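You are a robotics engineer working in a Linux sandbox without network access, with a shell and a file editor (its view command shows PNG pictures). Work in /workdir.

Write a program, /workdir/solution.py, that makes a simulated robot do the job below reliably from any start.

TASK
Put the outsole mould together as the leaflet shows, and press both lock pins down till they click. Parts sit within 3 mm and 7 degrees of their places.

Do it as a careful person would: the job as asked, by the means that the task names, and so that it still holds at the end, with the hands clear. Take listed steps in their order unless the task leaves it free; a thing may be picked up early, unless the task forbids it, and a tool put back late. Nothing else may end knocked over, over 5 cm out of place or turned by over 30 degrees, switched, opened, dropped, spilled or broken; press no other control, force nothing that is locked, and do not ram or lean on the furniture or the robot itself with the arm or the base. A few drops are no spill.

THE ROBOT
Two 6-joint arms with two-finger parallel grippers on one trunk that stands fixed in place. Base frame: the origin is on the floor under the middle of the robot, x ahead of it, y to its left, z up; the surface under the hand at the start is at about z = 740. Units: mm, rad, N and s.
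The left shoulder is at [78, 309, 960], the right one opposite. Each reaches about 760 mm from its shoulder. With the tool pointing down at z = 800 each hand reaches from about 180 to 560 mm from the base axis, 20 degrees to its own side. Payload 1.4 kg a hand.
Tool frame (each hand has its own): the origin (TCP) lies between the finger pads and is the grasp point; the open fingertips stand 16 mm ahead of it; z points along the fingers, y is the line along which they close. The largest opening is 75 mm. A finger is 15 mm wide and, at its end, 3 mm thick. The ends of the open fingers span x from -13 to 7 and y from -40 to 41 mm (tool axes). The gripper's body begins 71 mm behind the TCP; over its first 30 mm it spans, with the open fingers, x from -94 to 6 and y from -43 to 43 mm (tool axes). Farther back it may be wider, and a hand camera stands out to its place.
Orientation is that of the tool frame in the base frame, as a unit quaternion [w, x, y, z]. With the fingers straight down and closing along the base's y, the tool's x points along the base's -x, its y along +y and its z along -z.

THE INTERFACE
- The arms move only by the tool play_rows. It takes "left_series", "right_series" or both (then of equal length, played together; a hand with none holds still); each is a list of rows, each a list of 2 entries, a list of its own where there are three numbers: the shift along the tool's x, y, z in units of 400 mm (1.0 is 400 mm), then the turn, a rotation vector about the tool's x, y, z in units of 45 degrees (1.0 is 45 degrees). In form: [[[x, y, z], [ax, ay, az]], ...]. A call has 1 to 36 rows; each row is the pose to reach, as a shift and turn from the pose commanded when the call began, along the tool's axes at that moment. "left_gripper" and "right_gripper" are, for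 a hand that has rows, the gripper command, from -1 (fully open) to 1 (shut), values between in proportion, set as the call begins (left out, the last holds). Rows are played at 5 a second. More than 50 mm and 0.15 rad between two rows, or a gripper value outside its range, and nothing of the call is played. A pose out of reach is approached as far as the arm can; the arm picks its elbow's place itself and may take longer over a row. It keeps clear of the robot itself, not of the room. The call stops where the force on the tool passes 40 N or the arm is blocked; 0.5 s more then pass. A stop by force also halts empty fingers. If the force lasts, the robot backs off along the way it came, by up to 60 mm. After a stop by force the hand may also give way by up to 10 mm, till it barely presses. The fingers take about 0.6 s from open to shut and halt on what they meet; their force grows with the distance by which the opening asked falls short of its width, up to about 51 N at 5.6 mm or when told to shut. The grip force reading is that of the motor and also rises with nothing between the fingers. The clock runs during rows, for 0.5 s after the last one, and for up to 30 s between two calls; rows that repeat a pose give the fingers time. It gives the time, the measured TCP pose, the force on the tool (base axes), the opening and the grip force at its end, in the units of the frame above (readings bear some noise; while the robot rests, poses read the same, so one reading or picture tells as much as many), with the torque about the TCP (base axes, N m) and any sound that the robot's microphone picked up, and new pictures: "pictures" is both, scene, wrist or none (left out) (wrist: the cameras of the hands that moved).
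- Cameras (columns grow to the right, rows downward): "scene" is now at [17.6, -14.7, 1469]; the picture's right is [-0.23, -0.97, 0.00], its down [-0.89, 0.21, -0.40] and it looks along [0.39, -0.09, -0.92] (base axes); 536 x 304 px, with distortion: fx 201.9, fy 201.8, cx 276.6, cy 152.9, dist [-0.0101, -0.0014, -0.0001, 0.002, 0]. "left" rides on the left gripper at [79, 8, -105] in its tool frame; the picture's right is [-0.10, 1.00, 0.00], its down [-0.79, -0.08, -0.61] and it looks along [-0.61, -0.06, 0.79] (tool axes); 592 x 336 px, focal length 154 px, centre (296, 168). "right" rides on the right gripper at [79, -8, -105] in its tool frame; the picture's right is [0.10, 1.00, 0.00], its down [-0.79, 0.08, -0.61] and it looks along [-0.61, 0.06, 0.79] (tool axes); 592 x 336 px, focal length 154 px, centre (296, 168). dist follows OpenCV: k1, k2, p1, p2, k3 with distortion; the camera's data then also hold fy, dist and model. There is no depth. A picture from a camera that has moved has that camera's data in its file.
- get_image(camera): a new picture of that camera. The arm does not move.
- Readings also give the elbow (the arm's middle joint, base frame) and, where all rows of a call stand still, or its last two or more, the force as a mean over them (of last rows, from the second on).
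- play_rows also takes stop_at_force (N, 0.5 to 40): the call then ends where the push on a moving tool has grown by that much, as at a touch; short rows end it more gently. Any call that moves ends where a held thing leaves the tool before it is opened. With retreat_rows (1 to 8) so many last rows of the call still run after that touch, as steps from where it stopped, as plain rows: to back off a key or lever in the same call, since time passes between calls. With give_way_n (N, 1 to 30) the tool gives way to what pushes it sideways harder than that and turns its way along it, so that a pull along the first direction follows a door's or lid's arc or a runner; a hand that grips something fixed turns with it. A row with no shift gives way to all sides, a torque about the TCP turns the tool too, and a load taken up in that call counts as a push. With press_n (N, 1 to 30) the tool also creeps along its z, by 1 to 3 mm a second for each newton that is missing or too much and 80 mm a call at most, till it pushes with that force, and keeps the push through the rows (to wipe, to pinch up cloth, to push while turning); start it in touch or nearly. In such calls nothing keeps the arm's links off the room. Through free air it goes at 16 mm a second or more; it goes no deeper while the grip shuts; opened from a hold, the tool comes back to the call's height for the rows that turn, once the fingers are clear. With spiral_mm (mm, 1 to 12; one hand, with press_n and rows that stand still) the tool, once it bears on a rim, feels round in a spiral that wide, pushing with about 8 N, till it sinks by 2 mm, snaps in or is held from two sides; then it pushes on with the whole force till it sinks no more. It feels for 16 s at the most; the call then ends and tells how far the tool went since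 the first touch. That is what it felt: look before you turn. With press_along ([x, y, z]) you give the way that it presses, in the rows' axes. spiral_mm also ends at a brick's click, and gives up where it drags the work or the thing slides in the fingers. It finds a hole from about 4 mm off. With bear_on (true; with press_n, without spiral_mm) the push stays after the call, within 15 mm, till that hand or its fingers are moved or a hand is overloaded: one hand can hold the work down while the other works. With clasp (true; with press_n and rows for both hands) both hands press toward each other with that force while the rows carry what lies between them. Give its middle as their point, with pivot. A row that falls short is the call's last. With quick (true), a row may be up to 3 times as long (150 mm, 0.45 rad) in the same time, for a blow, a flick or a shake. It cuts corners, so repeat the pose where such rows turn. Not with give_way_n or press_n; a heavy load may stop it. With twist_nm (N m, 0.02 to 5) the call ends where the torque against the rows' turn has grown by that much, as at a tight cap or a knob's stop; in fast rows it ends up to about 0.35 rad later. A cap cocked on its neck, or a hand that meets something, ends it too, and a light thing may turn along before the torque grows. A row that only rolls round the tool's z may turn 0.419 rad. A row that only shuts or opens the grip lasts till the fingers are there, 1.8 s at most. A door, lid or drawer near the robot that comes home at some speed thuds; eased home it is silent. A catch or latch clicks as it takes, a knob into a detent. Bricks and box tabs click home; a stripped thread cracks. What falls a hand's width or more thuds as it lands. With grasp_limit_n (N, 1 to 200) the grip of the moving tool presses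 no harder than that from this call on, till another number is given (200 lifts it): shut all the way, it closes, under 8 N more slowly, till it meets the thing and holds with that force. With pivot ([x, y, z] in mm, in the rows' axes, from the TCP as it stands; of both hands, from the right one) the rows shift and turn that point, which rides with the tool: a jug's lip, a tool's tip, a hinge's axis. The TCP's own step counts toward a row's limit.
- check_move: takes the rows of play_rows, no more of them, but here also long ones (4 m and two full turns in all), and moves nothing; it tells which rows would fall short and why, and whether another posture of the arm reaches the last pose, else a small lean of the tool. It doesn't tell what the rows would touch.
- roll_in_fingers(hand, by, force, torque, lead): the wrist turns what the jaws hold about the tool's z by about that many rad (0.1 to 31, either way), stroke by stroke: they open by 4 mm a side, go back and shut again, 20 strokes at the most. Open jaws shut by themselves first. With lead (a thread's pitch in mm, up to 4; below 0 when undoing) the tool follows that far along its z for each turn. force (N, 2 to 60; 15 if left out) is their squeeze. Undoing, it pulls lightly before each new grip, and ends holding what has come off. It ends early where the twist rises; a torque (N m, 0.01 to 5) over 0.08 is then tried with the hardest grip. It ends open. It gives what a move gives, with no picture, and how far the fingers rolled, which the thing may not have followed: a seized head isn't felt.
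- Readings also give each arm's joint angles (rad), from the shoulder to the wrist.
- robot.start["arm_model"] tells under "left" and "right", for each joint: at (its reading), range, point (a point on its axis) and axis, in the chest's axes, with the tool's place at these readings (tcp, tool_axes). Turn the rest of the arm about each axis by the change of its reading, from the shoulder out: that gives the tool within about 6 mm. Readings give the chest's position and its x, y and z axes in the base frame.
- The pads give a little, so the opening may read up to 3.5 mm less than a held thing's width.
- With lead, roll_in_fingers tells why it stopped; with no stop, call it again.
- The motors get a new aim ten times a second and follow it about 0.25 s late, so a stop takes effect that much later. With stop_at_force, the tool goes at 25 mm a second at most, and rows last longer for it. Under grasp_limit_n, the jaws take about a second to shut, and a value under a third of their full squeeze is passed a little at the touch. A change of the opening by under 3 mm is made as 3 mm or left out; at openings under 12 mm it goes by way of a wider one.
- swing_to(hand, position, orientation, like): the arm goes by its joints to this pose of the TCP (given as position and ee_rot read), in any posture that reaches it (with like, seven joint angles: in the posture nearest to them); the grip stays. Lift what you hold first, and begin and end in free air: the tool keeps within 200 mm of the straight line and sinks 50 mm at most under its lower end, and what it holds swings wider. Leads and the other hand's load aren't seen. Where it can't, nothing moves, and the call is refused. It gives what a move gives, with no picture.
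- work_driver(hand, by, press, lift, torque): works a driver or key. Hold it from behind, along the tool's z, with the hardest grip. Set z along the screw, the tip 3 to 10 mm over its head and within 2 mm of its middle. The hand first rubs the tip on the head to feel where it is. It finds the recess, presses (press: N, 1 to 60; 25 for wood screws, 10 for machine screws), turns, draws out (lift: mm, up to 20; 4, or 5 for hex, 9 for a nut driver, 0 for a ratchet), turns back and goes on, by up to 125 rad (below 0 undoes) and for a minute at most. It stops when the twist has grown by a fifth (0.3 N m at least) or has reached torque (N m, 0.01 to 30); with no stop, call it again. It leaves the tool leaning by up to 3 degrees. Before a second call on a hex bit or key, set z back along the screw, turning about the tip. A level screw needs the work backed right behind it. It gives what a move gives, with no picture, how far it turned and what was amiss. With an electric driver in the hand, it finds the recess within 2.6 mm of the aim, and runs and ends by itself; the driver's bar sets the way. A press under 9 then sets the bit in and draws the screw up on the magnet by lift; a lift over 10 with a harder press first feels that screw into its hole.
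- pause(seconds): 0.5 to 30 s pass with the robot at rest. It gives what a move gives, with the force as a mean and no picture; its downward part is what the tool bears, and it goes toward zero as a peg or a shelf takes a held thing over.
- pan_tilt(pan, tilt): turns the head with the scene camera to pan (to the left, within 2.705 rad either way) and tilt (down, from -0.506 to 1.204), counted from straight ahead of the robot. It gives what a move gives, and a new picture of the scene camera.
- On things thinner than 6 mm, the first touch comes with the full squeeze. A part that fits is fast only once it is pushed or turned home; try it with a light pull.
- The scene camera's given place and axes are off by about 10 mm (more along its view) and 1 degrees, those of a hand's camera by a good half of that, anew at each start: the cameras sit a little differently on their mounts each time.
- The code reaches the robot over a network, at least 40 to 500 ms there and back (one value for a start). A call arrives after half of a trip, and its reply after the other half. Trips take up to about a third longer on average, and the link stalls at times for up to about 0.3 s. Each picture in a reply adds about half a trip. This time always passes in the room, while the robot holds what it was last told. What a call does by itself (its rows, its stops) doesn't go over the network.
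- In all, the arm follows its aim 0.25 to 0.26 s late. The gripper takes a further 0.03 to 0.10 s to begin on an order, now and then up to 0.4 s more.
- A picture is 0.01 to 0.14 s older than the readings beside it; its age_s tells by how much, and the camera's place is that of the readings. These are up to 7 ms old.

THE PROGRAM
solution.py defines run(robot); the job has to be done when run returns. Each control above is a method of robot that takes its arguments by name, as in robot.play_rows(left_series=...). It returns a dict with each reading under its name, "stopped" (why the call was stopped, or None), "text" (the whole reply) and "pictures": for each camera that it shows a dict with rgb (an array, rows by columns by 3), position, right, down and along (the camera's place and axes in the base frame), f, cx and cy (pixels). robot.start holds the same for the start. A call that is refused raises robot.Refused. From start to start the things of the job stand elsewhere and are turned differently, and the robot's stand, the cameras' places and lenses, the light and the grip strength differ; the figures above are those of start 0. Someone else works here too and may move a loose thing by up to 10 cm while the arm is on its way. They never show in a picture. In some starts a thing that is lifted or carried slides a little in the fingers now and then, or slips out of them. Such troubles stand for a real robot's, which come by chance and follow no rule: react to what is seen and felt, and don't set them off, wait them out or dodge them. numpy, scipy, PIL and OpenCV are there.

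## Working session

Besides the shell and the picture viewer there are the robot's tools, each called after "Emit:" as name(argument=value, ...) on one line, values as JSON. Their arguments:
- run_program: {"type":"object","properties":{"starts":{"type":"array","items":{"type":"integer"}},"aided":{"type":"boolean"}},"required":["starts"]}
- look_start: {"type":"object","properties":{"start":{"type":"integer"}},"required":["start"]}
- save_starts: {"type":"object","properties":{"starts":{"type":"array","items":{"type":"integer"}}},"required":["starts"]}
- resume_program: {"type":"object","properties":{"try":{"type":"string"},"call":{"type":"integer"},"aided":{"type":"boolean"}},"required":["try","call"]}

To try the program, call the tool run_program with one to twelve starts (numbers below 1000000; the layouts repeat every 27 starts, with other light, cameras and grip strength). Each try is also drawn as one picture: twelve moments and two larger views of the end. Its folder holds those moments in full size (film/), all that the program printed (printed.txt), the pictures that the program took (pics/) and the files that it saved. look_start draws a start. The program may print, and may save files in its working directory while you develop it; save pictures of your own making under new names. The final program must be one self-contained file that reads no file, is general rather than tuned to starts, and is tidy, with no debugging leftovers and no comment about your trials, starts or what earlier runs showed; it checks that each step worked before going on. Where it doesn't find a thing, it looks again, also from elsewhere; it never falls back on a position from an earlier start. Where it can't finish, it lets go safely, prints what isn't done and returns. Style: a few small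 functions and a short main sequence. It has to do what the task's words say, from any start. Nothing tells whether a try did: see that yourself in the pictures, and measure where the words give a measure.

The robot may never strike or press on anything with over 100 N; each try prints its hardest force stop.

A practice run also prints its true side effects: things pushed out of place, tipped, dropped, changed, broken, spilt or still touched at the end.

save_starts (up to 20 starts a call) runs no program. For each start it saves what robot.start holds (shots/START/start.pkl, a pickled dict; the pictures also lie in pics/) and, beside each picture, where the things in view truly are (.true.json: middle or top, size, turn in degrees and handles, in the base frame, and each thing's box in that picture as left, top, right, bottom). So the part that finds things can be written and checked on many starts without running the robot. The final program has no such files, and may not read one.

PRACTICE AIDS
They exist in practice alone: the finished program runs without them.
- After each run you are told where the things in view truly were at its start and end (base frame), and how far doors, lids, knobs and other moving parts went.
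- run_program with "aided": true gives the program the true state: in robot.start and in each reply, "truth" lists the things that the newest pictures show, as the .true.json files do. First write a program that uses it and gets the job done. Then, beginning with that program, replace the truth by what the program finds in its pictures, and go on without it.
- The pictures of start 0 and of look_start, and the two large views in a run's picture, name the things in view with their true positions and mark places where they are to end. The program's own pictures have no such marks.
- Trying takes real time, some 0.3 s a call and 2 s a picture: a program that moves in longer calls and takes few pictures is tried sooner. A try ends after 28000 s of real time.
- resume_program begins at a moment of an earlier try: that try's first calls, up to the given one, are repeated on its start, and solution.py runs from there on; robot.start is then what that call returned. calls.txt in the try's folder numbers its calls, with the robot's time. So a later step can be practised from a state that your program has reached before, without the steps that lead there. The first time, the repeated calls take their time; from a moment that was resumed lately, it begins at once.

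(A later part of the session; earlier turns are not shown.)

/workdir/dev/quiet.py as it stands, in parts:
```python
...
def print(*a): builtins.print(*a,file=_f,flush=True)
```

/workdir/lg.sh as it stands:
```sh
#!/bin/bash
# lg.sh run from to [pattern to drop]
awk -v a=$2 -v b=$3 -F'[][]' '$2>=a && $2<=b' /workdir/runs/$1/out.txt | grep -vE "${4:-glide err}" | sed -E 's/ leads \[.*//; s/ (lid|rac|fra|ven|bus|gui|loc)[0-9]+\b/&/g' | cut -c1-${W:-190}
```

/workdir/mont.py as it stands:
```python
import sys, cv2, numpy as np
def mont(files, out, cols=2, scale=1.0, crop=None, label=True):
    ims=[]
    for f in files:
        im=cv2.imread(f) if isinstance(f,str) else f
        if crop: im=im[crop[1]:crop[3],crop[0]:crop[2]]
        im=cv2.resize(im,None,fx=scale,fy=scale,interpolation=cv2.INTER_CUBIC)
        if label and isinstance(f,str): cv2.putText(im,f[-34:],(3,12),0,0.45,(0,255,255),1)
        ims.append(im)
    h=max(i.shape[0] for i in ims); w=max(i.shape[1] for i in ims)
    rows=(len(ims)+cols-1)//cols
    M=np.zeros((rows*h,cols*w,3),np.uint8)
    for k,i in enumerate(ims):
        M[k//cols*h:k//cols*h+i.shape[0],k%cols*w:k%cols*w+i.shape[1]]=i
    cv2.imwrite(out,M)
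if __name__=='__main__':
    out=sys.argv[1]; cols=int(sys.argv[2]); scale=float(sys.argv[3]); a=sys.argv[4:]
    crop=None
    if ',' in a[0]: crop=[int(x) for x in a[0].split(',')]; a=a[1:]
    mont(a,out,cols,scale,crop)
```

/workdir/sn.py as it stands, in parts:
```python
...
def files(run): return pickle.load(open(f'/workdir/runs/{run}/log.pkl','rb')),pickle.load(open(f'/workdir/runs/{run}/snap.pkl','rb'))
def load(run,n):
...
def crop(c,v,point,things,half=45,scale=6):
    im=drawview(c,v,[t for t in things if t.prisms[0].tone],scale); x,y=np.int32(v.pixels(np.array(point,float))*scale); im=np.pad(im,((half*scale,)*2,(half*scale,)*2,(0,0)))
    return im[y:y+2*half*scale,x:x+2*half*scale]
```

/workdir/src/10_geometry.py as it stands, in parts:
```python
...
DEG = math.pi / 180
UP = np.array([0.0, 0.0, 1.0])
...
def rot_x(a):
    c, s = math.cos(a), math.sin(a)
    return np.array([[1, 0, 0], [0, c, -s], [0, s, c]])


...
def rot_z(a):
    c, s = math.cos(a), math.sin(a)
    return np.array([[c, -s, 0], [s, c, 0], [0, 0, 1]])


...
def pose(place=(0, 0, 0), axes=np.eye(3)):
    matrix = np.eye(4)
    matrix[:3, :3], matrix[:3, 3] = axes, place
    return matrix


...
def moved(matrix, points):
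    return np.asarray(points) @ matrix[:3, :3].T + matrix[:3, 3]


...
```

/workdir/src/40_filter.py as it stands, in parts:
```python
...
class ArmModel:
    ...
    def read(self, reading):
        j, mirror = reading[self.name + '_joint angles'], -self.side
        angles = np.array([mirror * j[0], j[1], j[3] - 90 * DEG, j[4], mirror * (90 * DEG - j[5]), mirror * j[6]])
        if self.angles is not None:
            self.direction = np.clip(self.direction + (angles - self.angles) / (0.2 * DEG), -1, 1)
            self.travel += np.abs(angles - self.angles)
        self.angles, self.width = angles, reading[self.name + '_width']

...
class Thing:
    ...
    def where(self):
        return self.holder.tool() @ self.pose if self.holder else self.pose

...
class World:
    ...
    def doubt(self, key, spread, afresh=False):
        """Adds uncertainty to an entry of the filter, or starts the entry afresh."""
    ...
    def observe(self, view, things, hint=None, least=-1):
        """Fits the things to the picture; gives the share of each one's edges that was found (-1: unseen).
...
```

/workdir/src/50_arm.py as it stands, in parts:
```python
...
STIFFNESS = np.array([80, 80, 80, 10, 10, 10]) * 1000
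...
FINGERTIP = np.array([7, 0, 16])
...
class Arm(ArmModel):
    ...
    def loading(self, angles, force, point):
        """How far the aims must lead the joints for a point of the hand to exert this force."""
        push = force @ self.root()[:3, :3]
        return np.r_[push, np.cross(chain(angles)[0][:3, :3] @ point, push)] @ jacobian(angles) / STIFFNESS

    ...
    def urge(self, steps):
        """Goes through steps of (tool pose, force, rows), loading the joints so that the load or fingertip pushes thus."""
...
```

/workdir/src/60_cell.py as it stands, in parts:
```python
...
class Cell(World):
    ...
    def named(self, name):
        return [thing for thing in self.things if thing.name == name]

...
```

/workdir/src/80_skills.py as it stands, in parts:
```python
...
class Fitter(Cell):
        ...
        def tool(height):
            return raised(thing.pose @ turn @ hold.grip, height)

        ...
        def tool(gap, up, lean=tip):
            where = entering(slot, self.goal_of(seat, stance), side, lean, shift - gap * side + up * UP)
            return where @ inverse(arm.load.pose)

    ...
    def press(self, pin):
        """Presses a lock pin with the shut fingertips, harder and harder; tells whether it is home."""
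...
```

```bash
cd /workdir; cat core.py | head -20; cat > t_flex.py <<'E'
from sn import *
import glob,re,sys
np.set_printoptions(precision=1,suppress=True,linewidth=200)
for run in ['083_start28','083_start39','083_start34','083_start41']:
    (st,L),S=files(run)
    out=open('runs/'+run+'/out.txt').read().split('\n')
    spans=[int(m[1]) for l in out if (m:=re.match(r'\[(\d+)\] == press(ed)? ',l))]
    for a,b in zip(spans[::2],spans[1::2]):
        n0=max(n for n in S if n<b-3); c,arm,v=load(run,n0); row=[]
        for l in out:
            m=re.match(r'\[(\d+)\]  urge.*L\((-?\d+),(-?\d+),(\d+)\)t(\d+)',l)
            if m and n0<int(m[1])<b:
                n=int(m[1]); arm.read(L[n-1][2]); F=-rot_z(90*DEG)@L[n-1][2][arm.name+'_wrist_force']
                tq=arm.loading(arm.angles,F,FINGERTIP)*STIFFNESS/1000
                p0=moved(arm.tool(),FINGERTIP); p1=moved(arm.tool(arm.angles-arm.errors['sag']*tq),FINGERTIP)
                x=119*np.sign(p0[0])
                row.append(f"F{-F[2]:.0f} raw({p0[0]-x:.0f},{p0[1]:.1f},{p0[2]:.1f}) flex({p1[0]-x:.0f},{p1[1]:.1f},{p1[2]:.1f}) pin({int(m[2])-x:.0f},{m[3]},{m[4]})t{m[5]}")
        print(run,a,np.round(arm.errors['sag']/DEG,2).tolist()); print('   '+'\n   '.join(row[2:-2:2]))
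E
python3 t_flex.py
```

```text
import glob,pickle,sys,time
for f in sorted(glob.glob('/workdir/src/*.py')): exec(compile(open(f).read(),f,'exec'))
from mont import mont
np.set_printoptions(precision=2,suppress=True,linewidth=190)
def drawview(world,view,things,scale=2,gain=1.3,meas=False):
    im=cv2.resize(np.clip(view.rgb[...,::-1]*gain,0,255).astype(np.uint8),None,fx=scale,fy=scale,interpolation=cv2.INTER_CUBIC)
    for t in things:
        rows,tones=world.visible_edges(view,t) if t else world.finger_edges(view)
        if not len(rows): continue
        px=view.pixels(rows[:,0]); r,n,o,c,s=world.measure(view,t,world.covariance,0)
        for (x,y),oo,cc in zip(px,o,c):
            cv2.circle(im,(int(((x+.5)*scale-.5)*16),int(((y+.5)*scale-.5)*16)),12,(0,255,0) if cc>.3 and abs(oo)<1 else (0,0,255),-1,cv2.LINE_AA,4)
    return im
def robot2world(B): return pose((0,0,-740),rot_z(90*DEG))@pose((-B[0],-B[1]-12,0))
083_start28 806 [0.0, 0.03, 0.03, 0.4, 0.58, 0.32]
   F6 raw(2,-2.5,100.4) flex(1,-0.4,101.9) pin(1,-1,41)t3
   F11 raw(1,3.6,93.3) flex(1,3.2,94.9) pin(0,2,35)t5
   F17 raw(2,-0.9,90.3) flex(2,-0.9,92.7) pin(1,1,33)t2
083_start28 827 [0.0, 0.0, 0.15, 0.41, 0.36, 0.3]
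   F6 raw(-0,-2.2,100.6) flex(1,0.2,103.0) pin(0,0,41)t0
   F9 raw(-1,-2.9,91.0) flex(0,-1.6,92.8) pin(0,0,34)t1
083_start28 848 [0.0, 0.0, 0.15, 0.41, 0.36, 0.3]
   F6 raw(-1,-2.8,92.6) flex(-2,-3.8,92.8) pin(0,0,33)t1
   F12 raw(-2,-4.2,90.3) flex(1,1.0,95.2) pin(0,0,33)t0
   F18 raw(-0,-0.9,88.5) flex(4,6.1,95.3) pin(1,2,33)t5
083_start28 867 [0.0, 0.0, 0.15, 0.41, 0.37, 0.3]
   F5 raw(-0,-1.8,92.1) flex(-0,-1.5,92.9) pin(0,0,33)t1
   F12 raw(-1,-3.3,89.2) flex(1,-0.3,92.6) pin(0,0,33)t0
   F20 raw(-1,-3.6,86.8) flex(2,1.7,92.6) pin(1,1,33)t2
083_start39 1183 [0.0, -0.0, 0.12, 0.2, 0.6, 0.31]
   F6 raw(-3,4.4,92.6) flex(-5,7.0,95.3) pin(-1,3,34)t7
   F13 raw(-4,3.6,89.3) flex(-6,5.8,91.9) pin(-2,3,34)t7
   F20 raw(-5,3.6,86.7) flex(-8,8.4,91.9) pin(-2,3,34)t7
083_start39 1209 [0.0, -0.0, 0.12, 0.19, 0.6, 0.31]
   F6 raw(-1,0.3,91.8) flex(-0,-0.6,91.5) pin(0,-0,34)t0
   F13 raw(-1,0.2,89.5) flex(-4,4.5,93.8) pin(0,-0,34)t1
083_start39 1234 [0.0, 0.03, 0.07, 0.41, 0.73, 0.33]
   F9 raw(-4,-8.2,92.4) flex(-4,-5.1,94.4) pin(0,0,33)t1
   F13 raw(-3,-4.0,90.9) flex(-3,-5.1,92.5) pin(0,2,33)t4
   F19 raw(-4,-3.5,90.0) flex(-3,-2.8,92.9) pin(0,3,33)t6
   F24 raw(-3,-3.8,89.1) flex(-3,-1.9,93.0) pin(0,3,33)t5
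083_start34 1093 [0.0, 0.04, 0.04, 0.38, 0.35, 0.31]
   F6 raw(-1,-3.2,96.2) flex(-1,-4.7,96.8) pin(-1,-0,35)t3
   F11 raw(-2,-4.8,94.3) flex(-1,-6.9,95.5) pin(-1,-1,34)t3
   F18 raw(-3,-2.5,92.6) flex(-3,-2.2,95.0) pin(-2,-0,33)t4
083_start34 1114 [0.0, 0.03, 0.09, 0.31, 0.35, 0.3]
   F6 raw(-1,0.1,103.4) flex(1,3.7,105.2) pin(0,1,42)t2
   F10 raw(-2,-3.0,95.7) flex(-2,-2.9,97.1) pin(-1,-1,35)t3
   F19 raw(-0,0.9,93.5) flex(1,3.8,96.9) pin(0,1,34)t3
   F18 raw(-2,-2.4,82.5) flex(-1,-0.5,85.4) pin(0,0,23)t2
083_start41 906 [0.0, 0.05, 0.01, 0.45, 0.68, 0.3]
   F8 raw(-1,-3.0,103.0) flex(-3,1.2,106.9) pin(0,-2,42)t3
   F12 raw(-0,-6.5,94.4) flex(-2,-2.5,98.9) pin(0,-3,34)t6
083_start41 927 [0.0, 0.05, 0.0, 0.45, 0.68, 0.3]
   F7 raw(2,-2.5,93.7) flex(0,-1.5,95.8) pin(0,1,34)t1
   F12 raw(3,-2.3,92.7) flex(2,-1.5,95.8) pin(0,1,34)t1
   F20 raw(1,-1.8,90.7) flex(0,0.3,95.9) pin(-1,2,33)t5
083_start41 946 [0.0, 0.01, 0.09, 0.3, 0.46, 0.31]
   F6 raw(-2,-2.3,99.9) flex(-2,-0.4,101.3) pin(-2,-2,39)t6
   F9 raw(-2,4.8,93.0) flex(-1,4.7,93.9) pin(-1,2,35)t4
   F17 raw(-2,-1.8,89.3) flex(-1,1.7,92.6) pin(-1,0,33)t3
```

```bash
cd /workdir; cat lq.sh; V=200 ./lq.sh 083_start39 857 1185 'glide|look|urge|creep|recognise|grip' | cut -c1-220 | head -90
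```

```text
#!/bin/bash
W=${W:-230} /workdir/lg.sh "$@" | sed -E 's/ (bas|lid|rac|fra|ven|bus|gui|loc|sta|arc|toe|bal|fil|hee)[0-9]+\b//g; s/ inn \[[^]]*\]//' | cut -c1-${V:-170}
[857] == seated False vent [-66. 0.7 51. ] yaw 0.1 up [0. -0.8] true err [-124.3 0.5 1. ] yaw 251 tilt 0
[857] ===== 12 vent t 1954.5
[877] == plan vent [80.9 -32.2 33. ] yaw -101.1 up [-6.4 -53.8] true err [-2.5 2.4 1.2] yaw 16 tilt 90 | l c10.8 w13 p61/-10 y80/-180 o25 tilt0.02 -> vent [-66. -0. 51.] 0.2s
[891] TROUBLE something is in the way of the left hand
[891] == recover 25.2
[894] == plan vent [80.7 -30.6 33. ] yaw -124.7 up [-2.6 -56.4] true err [-2. 3.5 -0.3] yaw 16 tilt 90 | r c27.1 w13 p40/50 y81/180 o25 tilt0.11 -> None [-13. -110. 7.] 81.8s
[918] == plan vent [-12.8 -111.7 7.6] yaw 103.9 up [57.3 -0.3] true err [-1.1 0.3 0.6] yaw 91 tilt 90 | l c26.6 w13 p-25/66 y-0/58 o25 tilt-0.01 -> vent [-66. -0. 51.] 0.7s
[936] == thread
[939] == watch [(array([48., -49., 152.]), 50, 271, 86, 60)]
[945] == steered vent [-66.8 -1.4 61. ] up [0.3 0.1] yaw 60.3 err [-0. -1.3 0. ] G(-94,0,40)t0 V(-67,0,71)t177y72 L(-121,1,43)t5 
[963] == steered vent [-65.9 -0.2 61.6] up [-0.2 -1.8] yaw 60.1 err [-0.2 -1.5 -0.4] G(-94,0,40)t0 V(-66,1,72)t176y72 L(-121,1,43)t5 
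[979] == steered vent [-65.6 -0.4 61.7] up [0.3 -0.9] yaw 60.1 err [-0.8 -0.5 -0.3] G(-94,0,40)t0 V(-65,0,72)t177y72 L(-121,1,43)t5 
[1000] == steered vent [-65.8 -0.3 63.8] up [0.3 -1.4] yaw 60.1 err [0. -1.5 -0.2] G(-94,0,40)t0 V(-66,1,74)t177y72 L(-121,1,43)t5 
[1015] == steered vent [-66.2 0.2 62.1] up [0. -1.5] yaw 60.0 err [-0.5 -1. 0.1] G(-94,0,40)t0 V(-66,1,72)t177y72 L(-121,1,43)t5 
[1027] == feel vent [0.5 0.9] 12 0 goal [-66. 0.4 51.2]
[1043] == sunk False [-0.7 3.6 6.3] true err [-0. -0.3 -0.7] yaw 162 tilt 179
[1044] == feel vent [-0.5 -0.9] 8 0 goal [-66. 0.7 51. ]
[1044] == watch [(array([47., -54., 144.]), 52, 275, 86, 60)]
[1058] == sunk False [1.9 0.7 7.1] true err [0.5 -0.5 0. ] yaw 162 tilt 173
[1059] == feel vent [0.5 0.9] 12 0 goal [-66.1 1.4 50.9]
[1059] == watch [(array([47., -54., 144.]), 50, 271, 85, 60)]
[1063] == slid [-0.2 0. 0.6] [0.1 -2.1 0. ] vent [-69.2 -3.8 72. ] up [4.8 7.2] yaw 59.9 err [0.4 -0.5 -0.2]
[1072] == sunk False [1.1 0.8 7.6] true err [1. -0.3 0.4] yaw 162 tilt 165
[1073] == feel vent [-0.5 -0.9] 12 1.5 goal [-65.9 1.2 50.9]
[1073] == watch [(array([47., -54., 143.]), 49, 272, 86, 60)]
[1086] == sunk False [1.1 1.2 6.3] true err [1. 0.4 -0.8] yaw 160 tilt 163
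[1087] == feel vent [0.5 0.9] 12 -1.5 goal [-65.9 1.5 50.8]
[1087] == watch [(array([47., -54., 143.]), 51, 272, 85, 60)]
[1104] == sunk False [1.1 -0.3 6.3] true err [1. -0.9 -0.9] yaw 160 tilt 166
[1105] == feel vent [-0.5 -0.9] 5 -1.5 goal [-65.6 1.6 50.8]
[1105] == watch [(array([46., -54., 143.]), 55, 270, 85, 60)]
[1109] == slid [3.8 0.2 0.1] [-0.5 1.9 -0.7] vent [-64.1 7.1 68.4] up [-1.3 -3.4] yaw 61.0 err [0.4 -1.4 -4.6]
[1117] STOPPED stopped in row 4 (left hand): the force on the tool passed its limit at 42 N (the readings are from after the stop); the commanded pose is now the mea
[1118] TROUBLE the left arm fell short: stopped in row 4 (left hand): the force on the tool passed its limit at 42 N (the readings are from after the stop); the commanded pose is now the measured one
[1118] == recover 11.6
[1127] == slid [0.1 0. -0.9] [-0.2 2.7 -0.2] vent [-13.3 -110.5 25. ] up [57.2 -0.6] yaw -162.0 err [-6.7 0.4 2.3]
[1141] == plan vent [15.6 -115.1 6.6] yaw 171.7 up [-57.1 5.2] true err [-0.6 -0.2 -0.5] yaw 89 tilt 90 | l c25.7 w13 p-25/66 y175/74 o25 tilt-0.00 -> vent [-66. 1. 51.] 2.0s
[1153] == thread
[1156] == watch [(array([54., -28., 154.]), 45, 273, 89, 60)]
[1162] == steered vent [-65.7 1.5 61.7] up [-0.1 -2.7] yaw 74.6 err [-0. 0. 0.7] G(-94,1,40)t2 V(-66,1,71)t2y-127 L(-120,4,36)t8 
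[1174] == caught vent [-65.7 1.4 51.7] up [0. -1.1] yaw 74.7 err [0.1 0.3 0.7] G(-94,1,40)t1 V(-66,1,61)t3y-127 L(-120,3,37)t7 
[1183] == seated True vent [-66.1 0. 51.7] yaw 74.6 up [0.3 -0.9] true err [-0.3 -1.1 1.7] yaw -37 tilt 0
[1183] ===== done vent [-65.4 0.7 50.8] yaw 0.0 up [-0. -0.8] true err [0.3 -0.4 0.8] yaw -37 tilt 0
[1183] == press lock pin [111.5 7.5 46.1] yaw 1.7 up [1.2 -1.3] true err [-6. 4.9 11.1] yaw 260 tilt 5
```

```bash
cd /workdir; cat src/70_plan.py
```

```text
# ---------------------------------------------------------------- choosing a grip

FINGER_CORNERS = np.array([(7, 0, 16), (-8, 0, 16), (-12.8, 0, 13), (-42.6, 0, -34)])
HANDLES = {'heel': (0, 1), 'lid': (1,), 'lock pin': (0, 1)}
PAD = np.array([0, 0, 12])
ROD_PADS = ((1, 0, 13), (-4, 0, 12), (-4, 0, 13.5), (-1, 0, 9.5), (-7, 0, 13.5), (4, 0, 13.5))
Grips = collections.namedtuple('Grips', 'tools widths costs')
Hold = collections.namedtuple('Hold', 'cost arm grip width opening start goal seat')


def closing_lines(prism, askew):
    """Middle, heading, width and cost of the lines along which the fingers meet two opposite faces."""
    loops = [prism.outline] + [hole for hole in prism.holes if np.ptp(hole) > 30]
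    starts, ends = np.vstack(loops), np.vstack([np.roll(loop, -1, 0) for loop in loops])
    moments = cv2.moments(np.float32(prism.outline))
    centre = np.array([moments['m10'], moments['m01']]) / moments['m00']
    for yaw, offset in itertools.product(np.arange(0, 180, 5) * DEG, (0, -4, 4, -10, 10, -18, 18, -26, 26)):
        ahead, across = rot_z(yaw)[:2, :2].T
        before, after = (starts - centre) @ ahead - offset, (ends - centre) @ ahead - offset
        k = (before > 0) != (after > 0)
        points = starts[k] + (ends - starts)[k] * (before[k] / (before - after)[k])[:, None]
        slants = np.arctan((ends - starts)[k] @ across / (after - before)[k]) / DEG
        order = np.argsort(points @ across)
        for first, second in {(0, 1), (len(order) - 2, len(order) - 1), (0, len(order) - 1)} if k.any() else ():
            pair = order[[first, second]]
            middle, width = points[pair].mean(0), norm(np.diff(points[pair], axis=0))
            if np.abs(slants[pair]).max() < 16 and abs(slants[pair].mean()) < askew and width < 64:
                yield middle, yaw, width, np.square(slants[pair] / 10).sum() + norm(middle - centre) / 15


@functools.lru_cache(maxsize=None)
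def grips(name):
    """All the ways to hold a part, as poses of the tool in its frame."""
    found = []
    for prism in [SHAPES[name][k] for k in HANDLES.get(name, (0,))]:
        lines = closing_lines(prism, 16 if name in PLATE_X else 3)
        lines = [((0, 0), 0, 2 * prism.outline[0, 0], 0)] if name in ROUND else lines
        overlaps = [overlap for overlap in (6.5, 8.3, 10.5, 14, 18) if overlap < prism.top - prism.bottom - 1.5][-3:]
        for (middle, yaw, width, cost), pitch in itertools.product(lines, np.arange(-45, 56, 5) * DEG):
            for turn, overlap in itertools.product((0,) if name in ROUND else (0, math.pi), overlaps):
                axes = hand_axes(yaw + turn, pitch)
                corners = FINGER_CORNERS @ axes.T
                place = np.r_[middle - (axes @ (-1, 0, 16 - overlap / 2))[:2], prism.top - overlap - corners[:, 2].min()]
                found.append((pose(place, axes), width, cost + 15 / overlap))
        if name in ROUND:
            heights = [*np.arange(max((prism.bottom + prism.top) / 2, prism.top - 12), prism.bottom + 5, -12)]
            heights += [prism.top - 3] * (name == 'vent')
            for pitch, pad in itertools.product(np.arange(40, 141, 5) * DEG, ROD_PADS):
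                for axes, height in itertools.product((hand_axes(0, pitch), hand_axes(0, -pitch)), heights):
                    cost = 2 + pad[2] / 5 + (SHAPES[name][0].top - height) / 30
                    found.append((pose(UP * height - axes @ pad, axes), lines[0][2], cost))
        if name == 'stamp':
            for pitch, touching in itertools.product(np.arange(15, 41, 2.5) * DEG, (4, 5, 6.5, 8)):
                axes, pad = hand_axes(0, pitch), (7 - touching * math.sin(pitch), 0, 7)
                found.append((pose(UP * prism.top - axes @ pad, axes), lines[0][2], 100 / touching))
    return Grips(*(np.array(column) for column in zip(*found)))


class Site:
    """What it costs each arm to hold a thing at one place, for each grip and each stance that it allows.

    A round part allows any turn about its axis. A lying rod may also be taken askew, as the pads swivel
    it into line. Collisions are looked for only when a stance is about to be chosen.
    """

    def __init__(self, cell, thing, where, seat=None):
        self.arms, self.grips, self.seat = cell.arms, grips(thing.name), seat
        self.obstacles, self.checked = cell.standing(but=thing) + [Thing(thing.name, where)], set()
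        self.slack = 2.2 if thing.name in ('stamp', 'vent') else 0
        lying = abs(where[2, 2]) < 0.3
        spins = np.arange(0, 360, 15) * DEG if thing.name in ROUND else [0]
        swivels = np.array([0, -20, 20, -40, 40] if lying and where is thing.pose else [0]) * DEG
        self.stances = [(where @ pose(axes=rot_z(spin)), swivel) for swivel in swivels for spin in spins]
        tools = np.stack([swivelled(spun @ self.grips.tools, swivel) for spun, swivel in self.stances], 1)
        swivel, width = np.abs(np.repeat(swivels, len(spins))), self.grips.widths[:, None]
        pitch, tilt = np.arctan2(-tools[..., 2, 0], -tools[..., 2, 2]) / DEG, np.abs(tools[..., 2, 1])
        usable = (tilt < (0.55 if lying else 0.15)) & (np.abs(pitch - 5) < 62) & ((swivel == 0) | (width < 12))
        if seat and seat.name == 'lock pin':
            usable &= pitch > 0
        awkward = (pitch / 30) ** 2 + (tilt / 0.2) ** 2 + 3 * (swivel > 0) + (swivel / 0.35) ** 2
        self.costs = np.full((len(self.arms), *usable.shape), np.inf, np.float32)
        for costs, arm in zip(self.costs, self.arms):
            above = raised(tools[usable], 10 + (seat.entry if seat else 15))
            costs[usable] = np.maximum(arm.strain(tools[usable]), arm.strain(above)) + awkward[usable]
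        self.least = self.costs.min(2)

    def stance(self, arm, grip):
        """The tool's pose in the best stance, and the opening that this takes."""
        spun, swivel = self.stances[self.costs[arm, grip].argmin()]
        spare = 18 * abs(math.tan(swivel)) + (6 if self.seat and self.seat.on != 'lid' else 12)
        return swivelled(spun @ self.grips.tools[grip], swivel), self.grips.widths[grip] / math.cos(swivel) + spare

    def is_free(self, arm, grip):
        """Tells whether the best stance keeps its cost; the fingers may brush something only for the smallest parts."""
        best = self.costs[arm, grip].argmin()
        if (grip, best) in self.checked:
            return True
        self.checked.add((grip, best))
        tool, opening = self.stance(arm, grip)
        room = hand_clearance([raised(tool, height) for height in (0, 10, 20, 35)], {opening}, self.obstacles)
        if room > -self.slack:
            room = min(room, hand_clearance([tool], {self.grips.widths[grip] - 1}, self.obstacles[:-1]))
        if room < 0:
            self.costs[:, grip, best] += 12 if room > -self.slack else np.inf
            self.least[:, grip] = self.costs[:, grip].min(1)
        return room >= 0

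    def cheapest(self, onward):
        """The free arm and grip that cost least here and onward, and that cost."""
        while True:
            costs = self.least + onward
            arm, grip = np.unravel_index(costs.argmin(), costs.shape)
            if costs[arm, grip] == np.inf or self.is_free(arm, grip):
                return arm, grip, costs[arm, grip]


def swivelled(tools, angle):
    """The tool poses turned about the upright line through their pads."""
    pads, turned = tools[..., :3, 3] + tools[..., :3, :3] @ PAD, pose(axes=rot_z(angle)) @ tools
    turned[..., :3, 3] += pads - pads @ rot_z(angle).T
    return turned


def first_hold(start, stopovers, goal):
    """The first hold on the cheapest way from start to goal by two stopovers at most, or None."""
    sites = [goal, *stopovers]
    while True:
        holding = np.array([site.least for site in sites])
        left, onward = np.float32([0] + [np.inf] * len(stopovers)), []
        for _ in range(3 if stopovers else 1):
            onward.append(holding + np.float32(start.grips.costs) + left[:, None, None])
            left = np.minimum(left, (holding + onward[-1].min(0)).min((1, 2)) + 1)
        here, holds = start, []
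        for costs in reversed(onward):
            arm, grip, cost = here.cheapest(costs.min(0))
            there = sites[costs[:, arm, grip].argmin()]
            if cost == np.inf and here is start:
                return None
            if cost == np.inf or not there.is_free(arm, grip):
                break
            (first, opening), (last, _) = here.stance(arm, grip), there.stance(arm, grip)
            tool = start.grips.tools[grip]
            holds.append(Hold(cost, start.arms[arm], tool, start.grips.widths[grip], opening,
                              first @ inverse(tool), last @ inverse(tool), there.seat))
            here = there
            if here is goal:
                return holds[0]


def side_room(points, things):
    """How far the points keep from the things when seen from above, up to 25 mm."""
    flat = points * (1, 1, 0) + 8 * UP
    return min(25, *(prism.distance(moved(inverse(thing.pose), flat)).min() for thing in things for prism in thing.prisms))


def free_spots(cell, thing, rest):
    """Poses in which the thing could be put down on the table, resting thus and with room round it."""
    for x, y, turn in itertools.product(range(-280, 281, 70), (-205, -160, -110, -40), np.arange(0, 360, 30) * DEG):
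        where = pose((x, y, 0), rot_z(turn)) @ rest
        corners = moved(where, thing.corners)
        if turn and thing.name in ROUND and rest[2, 2] > 0.5 or corners[:, 1].min() < TABLE_FRONT + 5:
            continue
        if side_room(corners, cell.standing(thing)) > 19:
            yield where


def shifts(cell, thing):
    """The shifts that take a part past its neighbours; first those after which it is easiest to pick up."""
    def room(shift):
        return side_room(moved(thing.pose, thing.corners) + shift, cell.standing(thing))

    def cost(shift):
        where = pose(shift) @ thing.pose
        reach = min(norm((moved(where, thing.middle) - arm.root()[:3, 3])[:2]) for arm in cell.arms)
        return min(Site(cell, thing, where).cheapest(0)[2], 30) + max(reach - 560, 0) / 3 - room(shift)

    ways = [rot_z(turn) @ (60, 0, 0) for turn in np.arange(0, 360, 20) * DEG]
    return sorted((shift for shift in ways if thing.pose[1, 3] + shift[1] > TABLE_FRONT + 30
                   and min(room(shift * share) for share in (0.3, 0.6, 1)) > 0), key=cost)


def best_stroke(cell, thing):
    """The arm, the shift, and the first and last pose of the tool for dragging a part.

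    A rod would roll from under the fingertips, so they reach over it, at its thinnest part if they can.
    """
    rod = thing.name in ROUND and thing.pose[2, 2] < 0.5
    for shift in shifts(cell, thing):
        options = []
        for rank, prism in enumerate(thing.prisms[::-1] if rod else thing.prisms):
            corners = moved(thing.pose, corner_points([prism]))
            tip = corners[corners[:, 2] > corners[:, 2].max() - 0.5].mean(0) - 10 * rod * unit(shift)
            for arm, turn, pitch, rise, roll in itertools.product(cell.arms, range(-20, 21, 10), range(0, 66, 5), (0, 12), (-90, 90)):
                axes = [hand_axes(arm.bearing(tip) + turn * DEG, lean * DEG) @ rot_z(roll * DEG)
                        for lean in (pitch, pitch - rise / 2, pitch - rise)]
                tools = np.array([pose(tip + shift * k / 2 - axes[k] @ (0, 0, 16), axes[k]) for k in range(3)])
                strain = arm.strain(np.array([raised(tools[0], 25), *tools])).max()
                options.append((strain + pitch / 10 + rise / 10 + 5 * rank, arm, tools))
        for cost, arm, tools in sorted(options, key=lambda option: option[0]):
            if (cost < np.inf and hand_clearance(raised(tools, -3), {0}, cell.standing(thing)) > 0
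                    and hand_clearance([raised(tools[0], 4)], {0}, [thing]) > 0):
                return arm, shift, tools[0], tools[2]
    raise Trouble(f'no hand can reach the {thing.name}')
```

```bash
cd /workdir; sed -n 95,177p src/20_shapes.py; awk -F'[][]' '$2>=857 && $2<=965' runs/083_start39/out.txt | grep -E "recognise|look" | sed -E 's/ (bas|lid|rac|fra|bus|gui|loc|sta|arc|toe|bal|fil|hee)[0-9]+\b//g; s/ inn \[[^]]*\]//' | cut -c1-190
```

```text
    (5, 27.3), (-10, 24.3), (-25, 23), (-35, 22.4), (-45, 22.6), (-55, 21.8), (-63.3, 18.8), (-70, 14.2),
    (-74.2, 7.5)]) * 0.993


def sole(grown):
    """The pocket's outline, grown by a margin."""
    loop = np.vstack([SOLE, SOLE[0]])
    lengths = np.r_[0, np.cumsum(norm(np.diff(loop, axis=0), axis=1))]
    curve = CubicSpline(lengths, loop, bc_type='periodic')
    steps = np.linspace(0, lengths[-1], 110, endpoint=False)
    return curve(steps) + grown * unit(curve(steps, 1))[:, ::-1] * (1, -1)


def cut(outline, start, end):
    """The part of an outline between two values of x."""
    for limit, side in ((start, 1), (end, -1)):
        kept = []
        for a, b in zip(outline, np.roll(outline, -1, 0)):
            if side * (a[0] - limit) >= 0:
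                kept.append(a)
            if (a[0] - limit) * (b[0] - limit) < 0:
                kept.append(a + (b - a) * (limit - a[0]) / (b[0] - a[0]))
        outline = np.array(kept)
    return outline


def eared_sole():
    """The outline of frame and lid: the sole with an ear for the pins at each end."""
    rim, ear = sole(7.3), 12.6
    angles = np.linspace(-90, 90, 11) * DEG
    tip = np.c_[119.3 + ear * np.cos(angles), ear * np.sin(angles)]
    near = cut(rim[:, ::-1], -99, -ear)[:, ::-1]
    far = cut(rim[:, ::-1], ear, 99)[:, ::-1]
    near, far = np.roll(near, -near[:, 0].argmin(), 0), np.roll(far, -far[:, 0].argmax(), 0)
    return np.vstack([near, tip, far, -tip])


BASE_TOP, POCKET_FLOOR, LID_TOP, RACK_TOP = 28, 23, 58, 34
GUIDE_X, LOCK_X, BUSH_X, VENT_X, STAMP_AT = 94, 119, -36, (-66, 58), (-10.3, 1.1)
PLATE_X = {'heel': (-74.7, -30.2), 'arch': (-29.5, 7.2), 'ball': (7.9, 41.5), 'toe': (42.2, 74.7)}
RACK_SEATS = {'vent': (-129, -95), 'bush': (-55,), 'guide pin': (79, 119)}


def plate(name, holes=()):
    outline = cut(sole(-0.7), *PLATE_X[name])
    return Prism(outline - (np.mean(PLATE_X[name]), 0), 0, 14, 'green', holes)


PIN_HOLES = [circle(radius, side * x) for radius, x in ((5, GUIDE_X), (4, LOCK_X)) for side in (-1, 1)]
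LID_HOLES = [circle(5.3, BUSH_X)] + [circle(3.6, x) for x in VENT_X]
SHAPES = {
    'base': [Prism(rectangle(297.8, 119.3), POCKET_FLOOR, BASE_TOP, 'pale', PIN_HOLES + [sole(0)], 'top'),
             Prism(rectangle(297.8, 119.3), 0, POCKET_FLOOR, None, PIN_HOLES + [circle(6.3, *STAMP_AT)])],
    'stamp': [Prism(circle(5.6), 0, 21, 'yellow')],
    'heel': [plate('heel'), Prism(circle(2.4), 16, 24, None), Prism(circle(5), 14, 16, None)],
    'arch': [plate('arch', [circle(6.8, 0.8, 1.1)])],
    'ball': [plate('ball')],
    'toe': [plate('toe')],
    'filler': [Prism(circle(12), 0, 10, 'brown', [circle(3.2)])],
    'frame': [Prism(eared_sole(), 0, 22, 'pale', PIN_HOLES + [sole(0)], 'top')],
    'lid': [Prism(eared_sole(), 0, 8, 'pale', PIN_HOLES + LID_HOLES, 'top'),
            Prism(rectangle(36, 12.5, 4.2), 8, 30, 'dark')],
    'rack': [Prism(rectangle(300, 36), 0, RACK_TOP, 'brown', [circle(4, -9), circle(4, 37)])],
    'leaflet foot': [Prism(rectangle(425, 16, y=8), 0, 0.1, 'paper', shows='top')],
    'leaflet': [Prism(rectangle(430, 290, y=145), -150, 0, None)],
    'robot': [Prism(rectangle(100, 960, x=142), 0, 868, None)] + [Prism(circle(72, 60, y), 0, 1050, None) for y in (-300, 300)],
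    'next workplace': [Prism(rectangle(200, 600), 0, 45, None)],
    'guide pin': [Prism(circle(4.9), 0, 55, 'steel')],
    'vent': [Prism(circle(6.5), 7, 19.5, 'copper'), Prism(circle(3.1), 0.5, 7, 'copper')],
    'bush': [Prism(circle(12), 7, 25.5, 'yellow'), Prism(circle(4.8), 0.5, 7, 'yellow')],
    'lock pin': [Prism(circle(10), 45, 60, 'red'), Prism(circle(3.4), 2, 45, 'steel')],
}
SHAPES['stocked rack'] = SHAPES['rack'] + [Prism(circle(12, *RACK_SEATS['bush']), RACK_TOP, RACK_TOP + 18.5, 'yellow')]
ROUND = ('stamp', 'filler', 'guide pin', 'vent', 'bush', 'lock pin')


def rests(name):
    """The ways in which a part may lie on the table, the usual one first, with its first prism over the origin."""
    prism = SHAPES[name][0]
    lying = pose((-(prism.bottom + prism.top) / 2, 0, prism.outline[0, 0]), rot_y(90 * DEG))
    headlong = pose(UP * prism.top, rot_y(180 * DEG))
    return {'stamp': [pose(), lying], 'guide pin': [lying, pose()], 'lock pin': [lying, headlong],
            'vent': [lying, headlong, pose()], 'bush': [lying, headlong, pose()]}.get(name, [pose()])
[857] look l [-67. -3. 136.] ven0 ven70 q3 -0.4 | 
[859] look l [-339. -146. 77.] ven0 q3 -0.0 | 
[861] look l [-339. -110. 79.] ven0 q3 -0.2 | 
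[863] look l [-63. 6. 118.] ven88 ven0 q3 0.1 | 
[865] look l [-290. -108. 174.] q3 -0.1 | 
[867] look l [-400. -174. 171.] q3 -0.3 | 
[869] look l [-356. 20. 153.] q3 -0.4 | 
[871] look l [-196. 29. 151.] q3 -0.3 | 
[873] look l [-102. -173. 174.] q3 0.0 | 
[875] look l [176. -177. 163.] ven70 q3 -0.4 | 
[877] look l [75. -49. 101.] ven65 q3 -0.4 | 
[877]  recognise [81. -43. 28.] vent@-11:0.76 vent@7:0.75 vent@-131:0.71 -> vent [83.3 -30.7 34.6] yaw -100.0 up [-9.9 -56.4] true err [-0.8 3.4 -0.5] yaw 16 tilt 90
[879] look l [75. -60. 77.] ven26 ven77 q3 0.5 | 
[881] look l [79. -59. 59.] ven32 q3 0.6 | 
[886] look l [85. -60. 55.] ven0 ven42 q3 0.5 | 
[891] look l [85. -61. 56.] ven0 ven39 q3 0.5 | 
[898] look r [85. -51. 82.] ven40 ven62 q3 -0.1 | 
[900] look r [82. -51. 67.] ven60 q3 -0.1 | 
[903] look r [81. -52. 48.] ven51 q3 -0.1 | 
[907] look r [80. -52. 49.] ven100 q3 -0.1 | vent [79.1 -30.8 32. ] up [1.2 -56.1] yaw 76.5 err [-1. 2.4 0.1]
[909] look r [80. -52. 75.] ven100 q3 -0.1 | vent [79.3 -31.3 58.5] up [1.1 -56. ] yaw 78.4 err [-0.8 1.9 -0.4]
[912] look r [11. -111. 40.] ven59 ven95 q3 0.0 | vent [-13.3 -111.5 27.4] up [57.3 0. ] yaw -165.8 err [-3.6 -0.5 -0.5]
[918] look r [11. -110. 45.] ven51 ven96 q3 0.0 | 
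[923] look l [7. -110. 49.] ven81 ven31 q3 -0.7 | 
[927] look l [11. -110. 38.] ven62 ven28 q3 -0.7 | 
[930] look l [11. -111. 17.] ven49 ven30 q3 -0.7 | 
[934] look l [11. -111. 17.] ven52 ven32 q3 -0.7 | vent [-12.8 -111.4 7.7] up [57.3 -0.3] yaw -150.4 err [-1.1 0.6 1.4]
[936] look l [10. -112. 44.] ven60 ven29 q3 -0.7 | vent [-13.3 -112.3 34.5] up [57.3 -0.1] yaw -148.9 err [-0.6 -0.3 1.1]
[940] look r [47. -51. 152.] ven78 ven75 q3 0.2 | vent [-65.8 -0.7 78.2] up [0.2 -0.7] yaw 60.4 err [1. -1.8 -1.8]
[941] look l [-72. -10. 102.] ven42 ven29 q3 0.7 | vent [-67.4 -0.3 79.3] up [0.4 -0.2] yaw 60.5 err [-0.7 -1.3 0.3]
[944] look r [47. -51. 151.] ven71 q3 0.2 | vent [-67. -1.4 61.7] up [0.4 -0.2] yaw 60.4 err [-0.2 -1.4 0.7]
[945] look l [-72. -10. 84.] ven37 ven26 q3 0.7 | vent [-66.8 -1.4 61. ] up [0.3 0.1] yaw 60.3 err [-0. -1.3 0. ]
[962] look r [48. -52. 149.] ven66 q3 0.2 | vent [-66.4 -0. 61.9] up [0.1 -1.3] yaw 60.3 err [-0.7 -1.2 -0.1]
[963] look l [-71. -10. 84.] ven68 ven27 q3 0.7 | vent [-65.9 -0.2 61.6] up [-0.2 -1.8] yaw 60.1 err [-0.2 -1.5 -0.4]
```

```bash
cd /workdir; for r in runs/0[6-8]*; do grep -E "== (thread|feel (vent|bush|lock)|caught|steered|sunk)|TROUBLE" $r/out.txt 2>/dev/null | awk -v r=${r:5} '/== thread/{if(n)print r,s; s="";n=0;on=1} on&&/steered/{k++} on&&/feel (vent|bush|lock)/{n=1;s=s" "$1$4} on&&n&&/sunk/{s=s":"$4} /caught|TROUBLE/{on=0} END{if(n)print r,s}'; done; for r in runs/083*; do grep -E "== (thread|caught|steered)" $r/out.txt | awk '/thread/{k=0} /steered/{k++} /caught/{printf "%s:%d ",$4,k} END{print ""}'; done
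```

```text
083_start39  [1027]vent:False [1044]vent:False [1059]vent:False [1073]vent:False [1087]vent:False [1105]vent
bush:1 vent:1 vent:1 lock:1 lock:1 
bush:1 vent:1 vent:1 lock:1 lock:1 
bush:1 vent:1 vent:1 lock:1 lock:1 
bush:1 vent:1 vent:1 lock:1 lock:1 vent:1 vent:1 
bush:1 vent:1 vent:1 lock:1 lock:1 
bush:1 vent:1 vent:1 lock:1 lock:1 vent:1 vent:1 
bush:1 vent:1 vent:1 lock:1 lock:1 
bush:1 vent:1 vent:1 lock:1 lock:1 
```

```bash
cd /workdir; cat > t_flip.py <<'E'
from sn import *
import sys
def test(run,ns):
  for n in ns:
    c,a,v=load(run,n); v.shares={}
    held=[x.load for x in c.arms if x.load]
    th=held[0] if held else min(c.named('vent'),key=lambda t:t.pose[2,2])
    p=th.prisms[0]; flip=pose(UP*(p.bottom+p.top),rot_x(math.pi))
    res=[]; P,C=th.pose.copy(),c.covariance.copy(); E=[{k:e.copy() for k,e in x.errors.items()} for x in c.arms]
    for g in (P,P@flip):
        th.pose=g.copy(); c.covariance=C.copy(); c.doubt(th,np.array([1,1,1,.03,.03,.03])*.7)
        res.append(c.observe(v,[th],least=2)[0][0])
    print(run,n,a.name,bool(held),np.round(res,2))
test('083_start39',[877,879,898,900,907,909,912,918,923,927,930,934,936,940,941,944,945,962,963,1157,1161])
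E
python3 t_flip.py 2>&1 | tail -25; grep -E "look r" runs/083_start39/out.txt | awk -F'[][]' '$2>=1150 && $2<=1175' | cut -c1-30;  grep -E "look r|== thread" runs/083_start28/out.txt | awk -F'[][]' '$2>=509 && $2<=607' | cut -c1-30
```

```text
083_start39 877 left False [0.71 0.41]
083_start39 879 left False [0.69 0.47]
083_start39 898 right False [0.76 0.57]
083_start39 900 right False [0.69 0.52]
083_start39 907 right True [1.   0.58]
083_start39 909 right True [1.   0.34]
083_start39 912 right True [0.91 0.42]
083_start39 918 right False [0.93 0.8 ]
083_start39 923 left False [0.33 0.73]
083_start39 927 left False [0.28 0.15]
083_start39 930 left False [0.33 0.21]
083_start39 934 left True [0.33 0.14]
083_start39 936 left True [0.33 0.15]
083_start39 940 right True [ 0.82 -1.  ]
083_start39 941 left True [0.3  0.02]
083_start39 944 right True [-1 -1]
083_start39 945 left True [0.29 0.07]
083_start39 962 right True [-1 -1]
083_start39 963 left True [0.23 0.07]
083_start39 1157 right True [ 0.89 -1.  ]
083_start39 1161 right True [-1 -1]
[1157] look r [55. -27. 155.] 
[1161] look r [55. -28. 155.] 
[509] look r [-36. 14. 122.] i
[511] look r [-317. -150. 87.]
[513] look r [-318. -150. 72.]
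[515] look r [-318. -149. 53.]
[519] look r [-318. -149. 52.]
[521] look r [-317. -149. 78.]
[521] == thread
[526] look r [61. -8. 103.] in
[530] look r [62. -8. 88.] inn
[541] look r [61. -8. 106.] in
[545] look r [75. 19. 111.] in
[562] == thread
[566] look r [31. -75. 154.] i
[573] look r [30. -76. 153.] i
[580] look r [30. -76. 153.] i
[590] look r [30. -77. 152.] i
[602] look r [30. -78. 151.] i
[607] look r [-75. 14. 114.] i
```

```bash
cd /workdir; cat t_c.py; cat > t_c3.py <<'E'
from sn import *
run=sys.argv[1]; ims=[]
for n in map(int,sys.argv[3:]):
    c,a,v=load(run,n); held=[x.load for x in c.arms if x.load]
    th=held[0] if held else min(c.named(sys.argv[2]),key=lambda t:t.pose[2,2])
    p=moved(th.where(),th.middle); ims.append(np.vstack([crop(c,v,p,[],28,5),crop(c,v,p,[th],28,5)]))
cv2.imwrite('v/c.png',np.hstack(ims))
E
python3 t_c3.py 083_start39 vent 909 912 918 923 936 940
```

```text
from sn import *
run=sys.argv[1]; ims=[]
for n in map(int,sys.argv[2:]):
    c,a,v=load(run,n); h=a if a.load else a.other; t=h.load
    ims.append(crop(c,v,moved(t.where(),t.middle),[t],50,4))
while len(ims)%4: ims.append(ims[0]*0)
cv2.imwrite('v/c.png',np.vstack([np.hstack(ims[i:i+4]) for i in range(0,len(ims),4)]))
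```

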